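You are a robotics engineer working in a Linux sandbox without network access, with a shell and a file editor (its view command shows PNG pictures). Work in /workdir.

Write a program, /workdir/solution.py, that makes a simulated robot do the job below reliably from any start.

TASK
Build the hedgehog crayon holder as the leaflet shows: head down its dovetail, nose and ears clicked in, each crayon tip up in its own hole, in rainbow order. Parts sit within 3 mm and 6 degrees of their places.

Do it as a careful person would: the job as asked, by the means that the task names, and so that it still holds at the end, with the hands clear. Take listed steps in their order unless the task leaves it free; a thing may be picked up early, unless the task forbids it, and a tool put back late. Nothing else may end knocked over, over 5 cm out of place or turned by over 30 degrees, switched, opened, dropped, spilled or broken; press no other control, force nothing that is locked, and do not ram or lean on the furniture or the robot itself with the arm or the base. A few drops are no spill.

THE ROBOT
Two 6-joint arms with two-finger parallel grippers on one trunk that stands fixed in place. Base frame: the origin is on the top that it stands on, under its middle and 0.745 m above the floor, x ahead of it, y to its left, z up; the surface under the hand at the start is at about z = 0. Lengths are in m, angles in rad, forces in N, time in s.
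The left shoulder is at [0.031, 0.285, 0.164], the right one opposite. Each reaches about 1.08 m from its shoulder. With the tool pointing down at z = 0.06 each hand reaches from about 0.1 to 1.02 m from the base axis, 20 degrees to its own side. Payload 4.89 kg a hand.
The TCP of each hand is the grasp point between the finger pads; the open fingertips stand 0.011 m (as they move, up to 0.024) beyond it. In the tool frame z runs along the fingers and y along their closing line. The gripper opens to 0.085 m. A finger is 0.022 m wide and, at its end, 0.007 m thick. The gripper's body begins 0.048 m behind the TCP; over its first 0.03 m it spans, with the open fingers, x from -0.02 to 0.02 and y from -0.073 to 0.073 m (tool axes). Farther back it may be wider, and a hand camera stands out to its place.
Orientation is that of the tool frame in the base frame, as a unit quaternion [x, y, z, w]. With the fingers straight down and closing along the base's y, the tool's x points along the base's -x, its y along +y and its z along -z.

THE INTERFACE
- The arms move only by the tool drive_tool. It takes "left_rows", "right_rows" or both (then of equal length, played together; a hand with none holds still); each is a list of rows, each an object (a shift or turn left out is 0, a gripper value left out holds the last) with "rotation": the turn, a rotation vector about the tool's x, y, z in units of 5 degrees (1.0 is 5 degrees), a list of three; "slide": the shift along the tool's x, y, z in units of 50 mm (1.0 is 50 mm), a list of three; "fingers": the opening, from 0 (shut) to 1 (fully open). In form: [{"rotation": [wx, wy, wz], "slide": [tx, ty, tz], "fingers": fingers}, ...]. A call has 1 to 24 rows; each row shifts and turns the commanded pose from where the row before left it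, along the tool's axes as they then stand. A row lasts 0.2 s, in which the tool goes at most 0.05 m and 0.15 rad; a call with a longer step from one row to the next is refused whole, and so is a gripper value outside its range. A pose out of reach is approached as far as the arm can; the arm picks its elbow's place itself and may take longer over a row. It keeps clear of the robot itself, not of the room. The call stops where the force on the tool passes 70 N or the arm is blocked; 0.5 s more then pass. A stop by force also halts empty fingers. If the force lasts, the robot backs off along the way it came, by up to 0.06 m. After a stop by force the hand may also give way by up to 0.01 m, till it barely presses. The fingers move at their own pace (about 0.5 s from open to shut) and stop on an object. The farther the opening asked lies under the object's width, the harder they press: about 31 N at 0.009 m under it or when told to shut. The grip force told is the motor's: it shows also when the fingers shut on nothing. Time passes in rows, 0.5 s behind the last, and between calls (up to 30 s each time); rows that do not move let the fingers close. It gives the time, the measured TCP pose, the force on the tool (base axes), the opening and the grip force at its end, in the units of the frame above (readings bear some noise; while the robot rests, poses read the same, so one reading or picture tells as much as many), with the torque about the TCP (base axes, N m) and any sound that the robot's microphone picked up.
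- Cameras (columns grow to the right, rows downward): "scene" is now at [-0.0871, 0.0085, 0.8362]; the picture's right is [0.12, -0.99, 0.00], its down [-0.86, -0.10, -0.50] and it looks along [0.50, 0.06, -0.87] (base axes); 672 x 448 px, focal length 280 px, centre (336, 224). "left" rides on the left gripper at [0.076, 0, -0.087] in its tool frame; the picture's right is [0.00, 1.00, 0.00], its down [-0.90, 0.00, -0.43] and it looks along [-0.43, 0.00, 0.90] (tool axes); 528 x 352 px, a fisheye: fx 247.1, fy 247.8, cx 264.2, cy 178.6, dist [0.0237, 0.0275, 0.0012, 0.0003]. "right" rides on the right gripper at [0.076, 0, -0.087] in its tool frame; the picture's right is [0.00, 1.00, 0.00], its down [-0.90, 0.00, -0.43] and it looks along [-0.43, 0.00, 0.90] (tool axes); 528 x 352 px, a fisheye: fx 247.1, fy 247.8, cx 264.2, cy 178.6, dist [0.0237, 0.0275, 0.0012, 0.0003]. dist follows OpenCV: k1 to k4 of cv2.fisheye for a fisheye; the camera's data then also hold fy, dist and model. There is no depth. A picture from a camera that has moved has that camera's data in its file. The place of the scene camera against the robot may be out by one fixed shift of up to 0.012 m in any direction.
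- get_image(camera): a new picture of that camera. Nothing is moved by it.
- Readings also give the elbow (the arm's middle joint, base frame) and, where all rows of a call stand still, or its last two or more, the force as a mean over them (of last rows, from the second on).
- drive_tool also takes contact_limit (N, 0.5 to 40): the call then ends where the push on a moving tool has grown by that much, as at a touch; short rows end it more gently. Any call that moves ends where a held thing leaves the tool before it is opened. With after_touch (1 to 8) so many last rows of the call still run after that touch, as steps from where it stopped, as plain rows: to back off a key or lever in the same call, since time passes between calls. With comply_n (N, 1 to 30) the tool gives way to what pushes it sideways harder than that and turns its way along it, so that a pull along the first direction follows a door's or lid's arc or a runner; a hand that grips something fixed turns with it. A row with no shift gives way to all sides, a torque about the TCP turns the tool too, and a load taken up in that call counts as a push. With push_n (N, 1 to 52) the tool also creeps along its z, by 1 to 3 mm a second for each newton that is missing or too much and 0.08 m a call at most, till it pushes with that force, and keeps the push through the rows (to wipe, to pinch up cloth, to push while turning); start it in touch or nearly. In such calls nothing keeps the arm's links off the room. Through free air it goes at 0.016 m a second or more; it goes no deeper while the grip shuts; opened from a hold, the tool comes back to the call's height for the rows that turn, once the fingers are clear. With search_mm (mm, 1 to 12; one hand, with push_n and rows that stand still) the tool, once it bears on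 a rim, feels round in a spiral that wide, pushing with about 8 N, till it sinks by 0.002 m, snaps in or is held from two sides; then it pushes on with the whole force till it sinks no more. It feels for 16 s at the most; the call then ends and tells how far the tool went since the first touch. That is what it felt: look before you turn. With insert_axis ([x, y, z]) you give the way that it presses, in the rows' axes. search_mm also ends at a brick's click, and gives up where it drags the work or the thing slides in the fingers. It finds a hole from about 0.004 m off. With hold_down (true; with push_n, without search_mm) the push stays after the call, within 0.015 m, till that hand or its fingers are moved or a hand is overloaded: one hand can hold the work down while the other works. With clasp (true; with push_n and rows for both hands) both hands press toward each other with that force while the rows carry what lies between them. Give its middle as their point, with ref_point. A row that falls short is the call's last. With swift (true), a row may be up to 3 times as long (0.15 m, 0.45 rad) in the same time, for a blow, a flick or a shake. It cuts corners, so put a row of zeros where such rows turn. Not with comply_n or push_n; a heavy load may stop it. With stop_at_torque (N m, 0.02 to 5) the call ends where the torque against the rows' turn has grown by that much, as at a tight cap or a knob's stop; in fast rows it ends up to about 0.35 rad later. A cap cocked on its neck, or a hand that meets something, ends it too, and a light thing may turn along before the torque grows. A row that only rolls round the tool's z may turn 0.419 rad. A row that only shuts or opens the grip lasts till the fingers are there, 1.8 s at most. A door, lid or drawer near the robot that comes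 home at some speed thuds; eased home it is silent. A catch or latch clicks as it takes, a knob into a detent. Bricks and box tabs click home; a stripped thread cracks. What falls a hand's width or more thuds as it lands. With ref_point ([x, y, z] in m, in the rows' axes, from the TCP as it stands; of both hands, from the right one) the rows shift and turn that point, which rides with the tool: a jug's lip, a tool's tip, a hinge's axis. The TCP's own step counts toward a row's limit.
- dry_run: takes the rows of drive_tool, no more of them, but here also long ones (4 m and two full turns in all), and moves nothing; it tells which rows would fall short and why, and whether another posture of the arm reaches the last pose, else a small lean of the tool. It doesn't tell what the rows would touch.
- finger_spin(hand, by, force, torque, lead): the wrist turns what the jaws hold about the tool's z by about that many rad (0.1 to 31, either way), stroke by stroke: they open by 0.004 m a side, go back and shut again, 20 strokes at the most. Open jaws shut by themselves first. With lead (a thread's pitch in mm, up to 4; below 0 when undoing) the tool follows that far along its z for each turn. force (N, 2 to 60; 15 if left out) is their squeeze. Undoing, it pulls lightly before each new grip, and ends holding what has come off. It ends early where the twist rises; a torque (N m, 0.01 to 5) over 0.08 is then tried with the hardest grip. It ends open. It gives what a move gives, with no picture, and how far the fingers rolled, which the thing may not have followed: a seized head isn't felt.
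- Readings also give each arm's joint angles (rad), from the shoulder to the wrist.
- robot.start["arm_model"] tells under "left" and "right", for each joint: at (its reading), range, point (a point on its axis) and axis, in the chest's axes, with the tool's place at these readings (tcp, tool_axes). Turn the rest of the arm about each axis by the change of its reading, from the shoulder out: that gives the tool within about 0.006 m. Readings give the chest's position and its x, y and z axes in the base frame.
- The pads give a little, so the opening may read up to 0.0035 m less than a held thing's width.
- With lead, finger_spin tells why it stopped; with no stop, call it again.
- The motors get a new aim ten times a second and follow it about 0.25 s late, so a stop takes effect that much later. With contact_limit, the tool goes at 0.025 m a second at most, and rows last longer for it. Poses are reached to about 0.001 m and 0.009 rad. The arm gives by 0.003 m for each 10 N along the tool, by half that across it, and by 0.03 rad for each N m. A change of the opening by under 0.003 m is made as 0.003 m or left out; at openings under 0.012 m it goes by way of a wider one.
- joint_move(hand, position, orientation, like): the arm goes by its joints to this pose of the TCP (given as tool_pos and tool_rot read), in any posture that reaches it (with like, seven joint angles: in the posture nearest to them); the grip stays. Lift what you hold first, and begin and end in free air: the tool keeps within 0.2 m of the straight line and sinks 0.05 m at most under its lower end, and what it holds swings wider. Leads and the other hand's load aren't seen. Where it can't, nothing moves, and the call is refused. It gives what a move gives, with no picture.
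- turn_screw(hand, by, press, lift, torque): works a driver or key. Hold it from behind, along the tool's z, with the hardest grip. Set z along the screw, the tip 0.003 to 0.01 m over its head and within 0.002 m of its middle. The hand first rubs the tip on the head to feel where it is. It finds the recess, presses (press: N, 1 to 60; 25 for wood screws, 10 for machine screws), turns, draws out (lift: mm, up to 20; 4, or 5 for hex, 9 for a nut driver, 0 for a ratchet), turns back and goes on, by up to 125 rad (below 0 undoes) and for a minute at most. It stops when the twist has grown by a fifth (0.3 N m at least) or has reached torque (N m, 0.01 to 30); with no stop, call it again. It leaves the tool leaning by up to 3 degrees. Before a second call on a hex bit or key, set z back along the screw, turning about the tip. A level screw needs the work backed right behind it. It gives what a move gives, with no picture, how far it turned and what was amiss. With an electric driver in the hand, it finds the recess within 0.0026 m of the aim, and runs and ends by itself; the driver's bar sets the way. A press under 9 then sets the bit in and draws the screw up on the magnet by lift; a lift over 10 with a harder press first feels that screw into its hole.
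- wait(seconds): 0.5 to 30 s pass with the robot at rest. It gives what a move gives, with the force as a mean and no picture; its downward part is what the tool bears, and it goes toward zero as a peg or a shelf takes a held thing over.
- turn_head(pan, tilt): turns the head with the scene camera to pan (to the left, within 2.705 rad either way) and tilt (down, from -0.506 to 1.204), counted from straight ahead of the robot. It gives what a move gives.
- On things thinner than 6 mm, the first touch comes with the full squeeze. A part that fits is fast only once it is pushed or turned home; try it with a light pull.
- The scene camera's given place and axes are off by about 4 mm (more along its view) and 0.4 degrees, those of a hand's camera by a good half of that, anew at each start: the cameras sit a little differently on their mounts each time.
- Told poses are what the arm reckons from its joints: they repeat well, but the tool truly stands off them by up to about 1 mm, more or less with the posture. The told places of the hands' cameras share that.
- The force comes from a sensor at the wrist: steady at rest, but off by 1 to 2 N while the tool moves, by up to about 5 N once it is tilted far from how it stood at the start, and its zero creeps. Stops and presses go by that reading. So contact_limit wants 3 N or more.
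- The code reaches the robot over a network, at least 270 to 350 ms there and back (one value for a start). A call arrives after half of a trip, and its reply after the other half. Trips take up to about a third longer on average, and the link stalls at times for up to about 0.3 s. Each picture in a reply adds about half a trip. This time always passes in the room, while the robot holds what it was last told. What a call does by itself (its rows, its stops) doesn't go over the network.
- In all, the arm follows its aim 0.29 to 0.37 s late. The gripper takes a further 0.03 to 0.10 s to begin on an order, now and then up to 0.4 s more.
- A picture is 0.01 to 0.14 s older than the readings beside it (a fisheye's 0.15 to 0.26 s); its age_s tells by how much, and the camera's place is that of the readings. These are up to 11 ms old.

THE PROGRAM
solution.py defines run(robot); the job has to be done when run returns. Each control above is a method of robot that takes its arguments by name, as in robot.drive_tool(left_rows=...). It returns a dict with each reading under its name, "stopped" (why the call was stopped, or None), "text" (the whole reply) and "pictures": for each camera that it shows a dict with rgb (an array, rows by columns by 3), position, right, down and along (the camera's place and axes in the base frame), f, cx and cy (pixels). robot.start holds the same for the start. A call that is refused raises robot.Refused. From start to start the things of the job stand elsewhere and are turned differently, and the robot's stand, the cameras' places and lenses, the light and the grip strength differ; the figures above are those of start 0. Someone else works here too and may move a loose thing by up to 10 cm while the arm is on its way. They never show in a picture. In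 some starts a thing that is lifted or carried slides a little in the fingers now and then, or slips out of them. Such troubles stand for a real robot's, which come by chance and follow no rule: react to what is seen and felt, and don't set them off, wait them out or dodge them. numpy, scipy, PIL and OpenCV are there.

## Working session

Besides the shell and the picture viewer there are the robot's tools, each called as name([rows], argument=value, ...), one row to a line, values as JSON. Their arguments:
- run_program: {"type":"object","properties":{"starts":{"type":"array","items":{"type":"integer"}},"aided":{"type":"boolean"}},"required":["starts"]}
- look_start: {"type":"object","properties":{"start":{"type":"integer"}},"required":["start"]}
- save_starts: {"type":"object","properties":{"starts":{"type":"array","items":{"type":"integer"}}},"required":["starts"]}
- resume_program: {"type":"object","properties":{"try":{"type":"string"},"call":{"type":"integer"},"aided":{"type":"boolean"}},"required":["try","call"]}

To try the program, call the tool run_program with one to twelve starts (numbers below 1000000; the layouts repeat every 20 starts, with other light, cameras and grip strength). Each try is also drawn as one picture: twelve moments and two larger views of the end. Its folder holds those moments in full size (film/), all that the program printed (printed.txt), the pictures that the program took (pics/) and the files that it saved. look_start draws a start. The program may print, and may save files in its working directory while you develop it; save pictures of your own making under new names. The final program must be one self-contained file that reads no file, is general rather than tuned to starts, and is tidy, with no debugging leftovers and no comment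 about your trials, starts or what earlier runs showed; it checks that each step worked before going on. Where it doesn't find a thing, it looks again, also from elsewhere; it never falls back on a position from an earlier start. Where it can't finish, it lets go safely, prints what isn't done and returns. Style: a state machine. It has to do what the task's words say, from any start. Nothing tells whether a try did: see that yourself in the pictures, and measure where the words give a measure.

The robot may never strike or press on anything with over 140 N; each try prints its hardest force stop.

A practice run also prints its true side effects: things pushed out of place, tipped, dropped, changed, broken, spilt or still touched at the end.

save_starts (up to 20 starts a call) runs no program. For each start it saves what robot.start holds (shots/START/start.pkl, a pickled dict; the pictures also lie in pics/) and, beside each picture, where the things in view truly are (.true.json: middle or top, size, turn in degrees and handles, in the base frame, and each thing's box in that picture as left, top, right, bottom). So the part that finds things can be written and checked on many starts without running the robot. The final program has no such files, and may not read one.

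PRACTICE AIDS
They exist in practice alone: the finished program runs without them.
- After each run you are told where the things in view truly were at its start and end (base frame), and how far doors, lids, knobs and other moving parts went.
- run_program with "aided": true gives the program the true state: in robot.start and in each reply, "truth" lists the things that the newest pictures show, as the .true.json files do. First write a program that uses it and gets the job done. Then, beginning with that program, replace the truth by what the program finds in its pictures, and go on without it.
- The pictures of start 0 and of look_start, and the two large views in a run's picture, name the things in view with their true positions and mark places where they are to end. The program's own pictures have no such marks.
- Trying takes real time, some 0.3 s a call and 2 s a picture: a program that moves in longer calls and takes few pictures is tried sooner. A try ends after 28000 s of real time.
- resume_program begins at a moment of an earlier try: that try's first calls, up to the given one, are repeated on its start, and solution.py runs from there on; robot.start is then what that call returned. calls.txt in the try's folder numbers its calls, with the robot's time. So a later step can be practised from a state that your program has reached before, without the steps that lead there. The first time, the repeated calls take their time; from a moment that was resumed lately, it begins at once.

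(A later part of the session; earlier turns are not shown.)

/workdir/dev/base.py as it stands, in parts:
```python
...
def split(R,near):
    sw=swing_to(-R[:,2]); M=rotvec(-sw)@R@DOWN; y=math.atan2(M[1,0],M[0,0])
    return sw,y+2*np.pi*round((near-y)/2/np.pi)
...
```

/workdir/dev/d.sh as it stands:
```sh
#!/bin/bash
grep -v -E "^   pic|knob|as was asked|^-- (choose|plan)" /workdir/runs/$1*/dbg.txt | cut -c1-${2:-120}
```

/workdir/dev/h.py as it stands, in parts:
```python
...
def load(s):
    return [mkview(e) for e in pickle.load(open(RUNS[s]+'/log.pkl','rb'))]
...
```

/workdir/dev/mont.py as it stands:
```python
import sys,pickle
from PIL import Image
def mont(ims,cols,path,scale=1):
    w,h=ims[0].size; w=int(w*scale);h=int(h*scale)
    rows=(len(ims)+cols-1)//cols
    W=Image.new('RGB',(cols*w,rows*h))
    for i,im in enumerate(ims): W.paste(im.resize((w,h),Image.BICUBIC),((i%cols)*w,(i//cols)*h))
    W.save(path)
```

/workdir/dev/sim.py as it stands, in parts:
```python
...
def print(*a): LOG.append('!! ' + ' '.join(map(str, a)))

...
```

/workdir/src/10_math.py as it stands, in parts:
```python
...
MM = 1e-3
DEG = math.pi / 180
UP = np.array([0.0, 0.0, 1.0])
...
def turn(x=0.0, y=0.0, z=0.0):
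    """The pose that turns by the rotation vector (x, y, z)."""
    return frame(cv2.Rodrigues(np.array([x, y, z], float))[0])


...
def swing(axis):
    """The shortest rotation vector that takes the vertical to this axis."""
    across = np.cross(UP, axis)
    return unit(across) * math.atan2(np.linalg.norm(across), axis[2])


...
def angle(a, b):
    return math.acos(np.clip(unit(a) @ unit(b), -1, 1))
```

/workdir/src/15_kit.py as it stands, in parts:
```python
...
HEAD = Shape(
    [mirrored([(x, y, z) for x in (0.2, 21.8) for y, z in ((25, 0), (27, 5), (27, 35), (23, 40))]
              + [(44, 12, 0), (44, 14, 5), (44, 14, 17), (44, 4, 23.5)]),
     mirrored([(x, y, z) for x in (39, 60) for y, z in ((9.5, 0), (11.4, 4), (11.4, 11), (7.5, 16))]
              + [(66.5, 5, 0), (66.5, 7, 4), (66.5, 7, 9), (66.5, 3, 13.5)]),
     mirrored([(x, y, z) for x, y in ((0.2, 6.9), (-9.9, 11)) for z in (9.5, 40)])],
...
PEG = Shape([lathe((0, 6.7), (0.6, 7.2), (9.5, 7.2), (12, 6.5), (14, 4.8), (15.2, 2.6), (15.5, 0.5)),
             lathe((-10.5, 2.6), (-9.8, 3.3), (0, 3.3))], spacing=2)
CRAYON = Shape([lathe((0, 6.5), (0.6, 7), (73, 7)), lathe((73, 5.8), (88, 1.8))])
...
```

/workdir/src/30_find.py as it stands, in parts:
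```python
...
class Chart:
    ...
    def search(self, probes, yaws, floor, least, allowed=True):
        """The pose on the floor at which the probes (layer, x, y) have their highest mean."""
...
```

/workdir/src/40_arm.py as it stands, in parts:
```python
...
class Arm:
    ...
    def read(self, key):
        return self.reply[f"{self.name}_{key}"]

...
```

```bash
cd /workdir && dev/d.sh 025_start33 130 | sed -n '/accept head/,/accept right ear/p' | grep -v -E "match (board|body|head)|^-- (recover|survey|verify|press|insert)|press|probe|seat|wriggle" | head -90
```

```text
-- accept head left 227 #111
-- inspect nose left 227 #111
  match nose 0.88  [351.5 295.   17. ] yaw -164.8 err [ 0.5 -1.   1. ] T 14.0 90
  match nose 0.82  [351.5 295.1  16.2] yaw -164.1 err [ 0.5 -0.9  0.2] T 14.0 90
-- approach nose left 242 #119
  match nose 0.86  [351.  294.6  16.2] yaw -165.4 err [ 0.  -1.4  0.2] T 14.0 90
-- take nose left 242 #120
  width 14.4 err [-0.46 -0.37  0.08]
-- set_aside nose left 251 #124
-- inspect nose left 272 #132
  match nose 0.75  [374.4 208.8  19. ] yaw 89.1 err [ 0.4 -0.2  3. ] T -55.0 90
-- approach nose left 283 #140
  match nose 0.83  [374.1 208.5  19.1] yaw 88.0 err [ 0.1 -0.5  3.1] T -55.0 90
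-- take nose left 283 #141
  width 14.4 err [-0.42 -0.14 -0.11]
-- set_aside nose left 292 #145
-- inspect nose left 303 #151
  match nose 0.83  [374.3 212.9  18.5] yaw 90.2 err [ 0.3 -0.1  1.5] T -36.0 90
-- approach nose left 314 #159
  match nose 0.81  [373.9 213.   18.5] yaw 89.1 err [-0.1 -0.   1.5] T -36.0 90
-- take nose left 314 #160
  width 14.4 err [-0.53 -0.36  0.13]
-- set_aside nose left 322 #164
-- inspect nose left 334 #170
  match nose 0.74  [375.1 212.9  17.4] yaw 89.6 err [ 0.1 -0.1  0.4] T -7.0 90
  match nose 0.74  [375.1 212.8  16.2] yaw 89.4 err [ 0.1 -0.2 -0.8] T -7.0 90
-- approach nose left 346 #178
  match nose 0.75  [374.5 213.   16.2] yaw 88.9 err [-0.5  0.  -0.8] T -7.0 90
-- take nose left 346 #179
  width 14.4 err [ 0.15  0.01 -0.22]
-- set_aside nose left 355 #183
-- inspect nose left 365 #189
  match nose 0.78  [373.6 208.   18.9] yaw 89.3 err [0.6 0.  2.9] T -55.0 90
-- approach nose left 376 #197
  match nose 0.85  [373.3 207.9  18.8] yaw 88.6 err [ 0.3 -0.1  2.8] T -55.0 90
-- take nose left 376 #198
  width 14.4 err [-0.51 -0.86 -1.14]
   >> 202 stopped in row 4 (left hand): the held thing left the tool; the commanded pose is now the measured one
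!! nose: the left hand was stopped: stopped in row 4 (left hand): the held thing left the tool; the commanded pose is now the meas
-- inspect nose right 429 #231
  match nose 0.88  [392.4 274.8  19. ] yaw -172.8 err [ 0.4 -0.2  2. ] T 97.0 90
-- approach nose left 463 #243
  match nose 0.89  [392.5 274.6  19. ] yaw -172.7 err [ 0.5 -0.4  2. ] T 97.0 90
-- take nose left 463 #244
  width 14.9 err [-0.54 -0.28  0.47]
-- set_aside nose left 472 #248
-- inspect nose left 493 #256
  match nose 0.79  [372.5 210.5  17.1] yaw 90.1 err [ 0.5 -0.5  0.1] T 1.0 90
  match nose 0.74  [372.5 210.6  16.2] yaw 90.0 err [ 0.5 -0.4 -0.8] T 1.0 90
-- approach nose left 503 #264
  match nose 0.67  [372.3 210.1  16.2] yaw 87.9 err [ 0.3 -0.9 -0.8] T 1.0 90
-- take nose left 503 #265
  width 14.9 err [-0.81 -0.53  0.48]
-- line_up nose left 512 #269
  match nose 0.79  [362.2  95.6  60.8] yaw 111.5 err [ 1.2 -0.4  1.8] T 175.0 2
  in hand [0.   0.6  1.82] [ 0.  0. -0.]
   >> 287 heard: snap
  match nose 0.95  [362.4  95.1  27.6] yaw 0.0 err [ 0.4 -0.9 -0.4] T 176.0 0
-- accept nose left 552 #289
-- inspect left ear left 552 #289
  match left ear 0.84  [387.5 143.1  16.8] yaw 158.2 err [ 0.5 -0.9  0.8] T 159.0 90
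  match left ear 0.83  [387.5 143.1  16.2] yaw 158.2 err [ 0.5 -0.9  0.2] T 159.0 90
-- approach left ear right 584 #301
  match left ear 0.79  [386.2 142.8  16.2] yaw 158.6 err [-0.8 -1.2  0.2] T 159.0 90
-- take left ear right 584 #302
  width 14.4 err [ 0.6  -0.28  0.48]
-- set_aside left ear right 592 #306
-- inspect left ear right 605 #312
!! left ear: it is not seen where it was expected
-- inspect left ear right 670 #349
  match left ear 0.77  [470.2 129.9  16.4] yaw 92.6 err [ 0.2 -0.1  0.4] T 92.0 90
  match left ear 0.76  [470.3 129.8  16.2] yaw 92.3 err [ 0.3 -0.2  0.2] T 92.0 90
-- approach left ear left 700 #360
  match left ear 0.66  [470.2 129.7  16.2] yaw 93.7 err [ 0.2 -0.3  0.2] T 92.0 90
-- take left ear left 700 #361
  width 14.4 err [-0.27  0.43 -0.14]
-- line_up left ear left 708 #365
  match left ear 0.78  [349.6  50.   83.3] yaw 43.7 err [0.6 1.  1.3] T 90.0 1
  in hand [0.   0.63 1.23] [ 0.  0. -0.]
   >> 384 heard: snap
  match left ear 0.81  [349.3  49.3  51.6] yaw 0.0 err [ 0.3  0.3 -0.4] T 120.0 0
-- accept left ear left 750 #386
-- inspect right ear left 750 #386
!! right ear: it is not seen where it was expected
-- inspect right ear right 802 #419
  match right ear 0.83  [526.  143.4   8.4] yaw 128.3 err [ 1.  -0.6  0.4] T -142.0 90
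  match right ear 0.72  [526.5 143.3   7.2] yaw 126.0 err [ 1.5 -0.7 -0.8] T -142.0 90
-- approach right ear left 833 #430
  match right ear 0.64  [526.2 142.7   7.2] yaw 124.3 err [ 1.2 -1.3 -0.8] T -142.0 90
-- take right ear left 833 #431
```

```bash
cd /workdir && cat > dev/track.py <<'EOF'
# where things truly were over time, printed when they change
import sys, pickle, glob, re, numpy as np
d = glob.glob('/workdir/runs/%s' % sys.argv[1])[0]; L = pickle.load(open(d + '/log.pkl', 'rb')); seen = []
state = {}; s = ''
for l in open(d + '/dbg.txt'):
    if l.startswith('--'): s = l[3:].strip()
    if l.startswith('   pic'): state[int(l.split()[1])] = s
for i, e in enumerate(L):
    for t in e['truth'] or []:
        if re.search(sys.argv[2], t['name']) and t['centre'][2] < float(sys.argv[3] if len(sys.argv) > 3 else .04) and all(n != t['name'] or np.linalg.norm(c - t['centre']) > .004 for n, c in seen):
            seen.append((t['name'], np.array(t['centre']))); print(i, state.get(i), '|', t['name'][:14], t['centre'], t['yaw'], t['tilt'])
EOF
python dev/track.py 025_start33 ear; echo; python dev/track.py 025_start23 ear; echo;  python dev/track.py 025_start22 ear; echo;  python dev/track.py 025_start35 'ear|head'; sed -n '190,197p' runs/025_start23/calls.txt | cut -c1-200; grep -A12 "^-- take left ear left 434" runs/025_start23/dbg.txt | cut -c1-200
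```

```text
0 survey head left 10 #4 | hedgehog ear [0.483, 0.134, 0.016] 90.0 90
0 survey head left 10 #4 | hedgehog ear [0.387, 0.144, 0.016] 159.0 90
60 inspect left ear right 605 #312 | hedgehog ear [0.47, 0.13, 0.016] 4.0 90
61 inspect left ear right 605 #312 | hedgehog ear [0.498, 0.136, 0.017] 7.0 90
73 line_up left ear left 708 #365 | hedgehog ear [0.525, 0.144, 0.008] -142.0 90

0 survey head left 11 #4 | hedgehog ear [0.359, 0.154, 0.016] 160.0 90
0 survey head left 11 #4 | hedgehog ear [0.313, 0.231, 0.016] 33.0 90
21 inspect head right 201 #88 | hedgehog ear [0.264, 0.141, 0.016] -12.0 90
38 survey left ear left 446 #195 | hedgehog ear [0.261, 0.18, 0.017] -78.0 90
64 survey left ear left 668 #308 | hedgehog ear [0.309, 0.232, 0.016] -22.0 90
75 inspect left ear left 760 #356 | hedgehog ear [0.324, 0.231, 0.016] -21.0 90

0 survey head left 10 #4 | hedgehog ear [0.312, 0.129, 0.016] -70.0 90
0 survey head left 10 #4 | hedgehog ear [0.306, 0.174, 0.016] 14.0 90
18 inspect left ear left 132 #65 | hedgehog ear [0.349, 0.08, 0.017] 17.0 90
31 inspect head left 270 #123 | hedgehog ear [0.326, 0.241, 0.016] -179.0 90
48 inspect left ear left 491 #228 | hedgehog ear [0.325, 0.181, 0.016] -21.0 90

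0 survey head left 10 #4 | hedgehog head [0.403, 0.199, 0.029] -105.0 0
0 survey head left 10 #4 | hedgehog ear [0.417, 0.064, 0.016] 169.0 90
0 survey head left 10 #4 | hedgehog ear [0.411, 0.101, 0.016] -138.0 90
33 inspect head left 268 #126 | hedgehog ear [0.255, 0.18, 0.016] -14.0 90
37 verify head left 312 #149 | hedgehog head [0.365, 0.069, 0.029] -90.0 0
50 survey left ear left 453 #223 | hedgehog ear [0.37, 0.164, 0.017] 162.0 90
67 inspect right ear left 609 #307 | hedgehog ear [0.375, 0.183, 0.017] -179.0 90
190 434.9 s get_image
191 439.0 s drive_tool
192 440.5 s drive_tool
193 441.9 s drive_tool
194 444.1 s drive_tool
195 445.9 s drive_tool
196 446.3 s dry_run
197 452.1 s drive_tool
-- take left ear left 434 #190
  width 0.0 err [-1.49 -1.48 -4.9 ]
!! left ear: the fingers did not close on it as planned
-- recover left ear left 442 #193
-- survey left ear left 446 #195
   pic 38 (call 199)
   pic 39 (call 202)
   pic 40 (call 205)
   pic 41 (call 208)
   pic 42 (call 213)
   pic 43 (call 216)
   pic 44 (call 219)
   pic 45 (call 222)
```

```bash
cd /workdir && python - <<'EOF'
exec(open('/workdir/dev/h.py').read())
S=[pickle.loads(s) for s in pickle.load(open('runs/025_start23/snaps.pkl','rb'))]
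s=[s for s in S if s['call']==190][-1]; print(s['state'],s['job'],s['hold'],s['things']['left ear']['pose'], s['arms'][0]['aim'], s['things']['board']['pose'])
L=pickle.load(open('runs/025_start23/log.pkl','rb'))
print({k:v for k,v in L[37]['state'].items() if 'left' in k})
Image.fromarray(np.hstack([L[37]['pic']['rgb'],L[36]['pic']['rgb']])).save('v/a.png')
EOF
```

```text
take {'spin': np.float64(0.0), 'origin': array([[ 0.  , -0.7 ,  0.72,  0.35],
       [ 0.  ,  0.72,  0.7 ,  0.2 ],
       [-1.  ,  0.  ,  0.  ,  0.02],
       [ 0.  ,  0.  ,  0.  ,  1.  ]]), 'fitting': False, 'misses': 0} {'pose': array([[ 0.64,  0.  ,  0.77, -0.02],
       [ 0.  ,  1.  ,  0.  ,  0.  ],
       [-0.77,  0.  ,  0.64, -0.01],
       [ 0.  ,  0.  ,  0.  ,  1.  ]]), 'opening': 0.02, 'width': 0.014} [[-0.23 -0.69  0.69  0.26]
 [-0.22  0.73  0.65  0.14]
 [-0.95  0.   -0.32  0.02]
 [ 0.    0.    0.    1.  ]] [[-0.68 -0.68  0.26  0.26]
 [-0.64  0.73  0.24  0.14]
 [-0.36  0.   -0.93  0.1 ]
 [ 0.    0.    0.    1.  ]] [[ 1.   -0.    0.    0.29]
 [ 0.    1.    0.    0.05]
 [ 0.    0.    1.    0.01]
 [ 0.    0.    0.    1.  ]]
{'left_tool_pos': [0.2617, 0.1391, 0.0966], 'left_tool_rot': [-0.362, 0.914, 0.07, 0.168], 'left_ft_force': [-0.2, -0.2, 0.1], 'left_torque': [0.07, -0.04, 0.02], 'left_width': 0.0197, 'left_finger_force': 0.0, 'left_joint angles': [0.81, -0.112, 0.0, 2.419, 2.304, 1.936, 1.562], 'left_elbow': [0.0219, 0.449, 0.586], "left joints allow a turn about the tool's z of": [4.538, -1.396]}
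```

View /workdir/v/a.png

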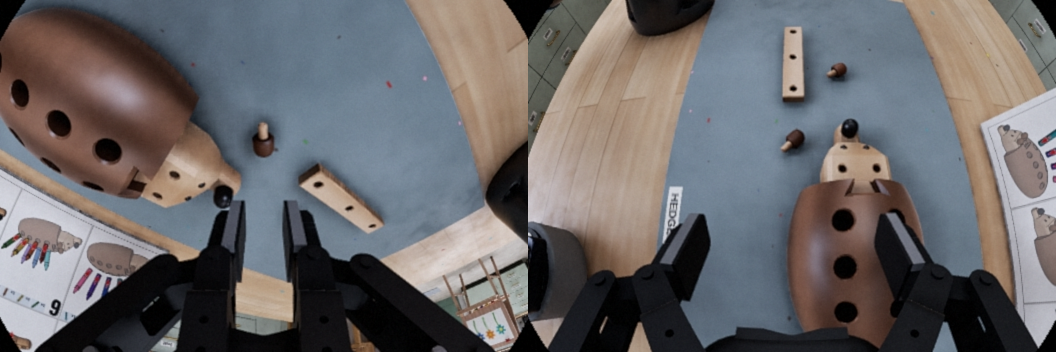

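```bash
cd /workdir && python - <<'EOF'
exec(open('/workdir/dev/h.py').read())
from scipy.spatial import Delaunay
for name,S in (('head',HEAD),('peg',PEG),('crayon',CRAYON)):
    lo,hi=S.skin.min(0),S.skin.max(0); P=np.random.default_rng(0).uniform(lo,hi,(200000,3))
    m=np.any([Delaunay(l).find_simplex(P)>=0 for l in S.lumps],axis=0); com=P[m].mean(0); print(name,'com',com/MM,'vol',m.mean()*np.prod(hi-lo)*1e6)
    if name!='head': continue
    pts=np.concatenate(S.lumps); H=ConvexHull(pts); seen=[]
    for eq in H.equations:
        n=eq[:3]
        if any(n@s>.9995 for s in seen): continue
        seen.append(n); on=pts[np.abs(pts@n+eq[3])<.4e-3]; R=turn(*swing(n))[:3,:3]; q=(on@R)[:,:2]; c=(com@R)[:2]
        h=ConvexHull(q,qhull_options='QJ'); margin=-(h.equations[:,:2]@c+h.equations[:,2]).max(); ht=-(com@n+eq[3])
        if margin>-4e-3: print(n,'margin %.1f height %.1f barrier %.1f mm area %.0f'%(margin/MM,ht/MM,(np.hypot(margin,ht)-ht)/MM,h.volume*1e6),'tilt %.0f'%(angle(n,-UP)/DEG))
EOF
```

```text
head com [19.91 -0.05 18.16] vol 87.09389136000004
[-0.85 -0.48 -0.19] margin -3.6 height 32.4 barrier 0.2 mm area 52 tilt 79
[-0.68  0.57  0.46] margin -2.4 height 36.6 barrier 0.1 mm area 44 tilt 117
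[-0.68 -0.57  0.46] margin -2.4 height 36.5 barrier 0.1 mm area 44 tilt 117
[ 0.35 -0.87 -0.35] margin -3.6 height 28.7 barrier 0.2 mm area 200 tilt 70
[ 0.34 -0.85 -0.4 ] margin -1.9 height 29.1 barrier 0.1 mm area 200 tilt 66
[-0.85  0.48 -0.19] margin -3.5 height 32.5 barrier 0.2 mm area 52 tilt 79
[0.58 0.64 0.51] margin 0.2 height 26.9 barrier 0.0 mm area 406 tilt 121
[ 0.6  -0.52  0.61] margin -3.9 height 26.4 barrier 0.3 mm area 58 tilt 128
[ 0.35  0.87 -0.35] margin -3.5 height 28.8 barrier 0.2 mm area 200 tilt 70
[ 0.34  0.85 -0.4 ] margin -1.9 height 29.2 barrier 0.1 mm area 200 tilt 66
[-0.85 -0.53 -0.  ] margin 6.7 height 31.0 barrier 0.7 mm area 572 tilt 90
[-1. -0. -0.] margin 8.7 height 29.8 barrier 1.2 mm area 671 tilt 90
[-0.69  0.   -0.73] margin -1.9 height 26.7 barrier 0.1 mm area 499 tilt 43
[-0.    0.78  0.62] margin 1.9 height 31.6 barrier 0.1 mm area 138 tilt 129
[-0. -0.  1.] margin 1.9 height 21.8 barrier 0.1 mm area 1337 tilt 180
[-0.   -0.78  0.62] margin 1.9 height 31.6 barrier 0.1 mm area 138 tilt 129
[-0. -1. -0.] margin 1.9 height 26.9 barrier 0.1 mm area 648 tilt 90
[0.51 0.   0.86] margin 9.5 height 19.8 barrier 2.2 mm area 1351 tilt 149
[-0.   -0.93 -0.37] margin -2.2 height 29.9 barrier 0.1 mm area 116 tilt 68
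[-0.85  0.53  0.  ] margin 6.6 height 31.1 barrier 0.7 mm area 572 tilt 90
[ 0.    0.93 -0.37] margin -2.2 height 30.0 barrier 0.1 mm area 116 tilt 68
[-0.  1.  0.] margin 1.9 height 27.1 barrier 0.1 mm area 648 tilt 90
[ 0.38 -0.93 -0.  ] margin 8.4 height 25.7 barrier 1.4 mm area 763 tilt 90
[ 0.38  0.93 -0.  ] margin 8.5 height 25.8 barrier 1.4 mm area 763 tilt 90
[-0. -0. -1.] margin 19.7 height 18.2 barrier 8.6 mm area 2492 tilt 0
peg com [ 0.01 -0.01  5.12] vol 2.5114033152000013
crayon com [ 0.   -0.   39.18] vol 11.871621850678512
```

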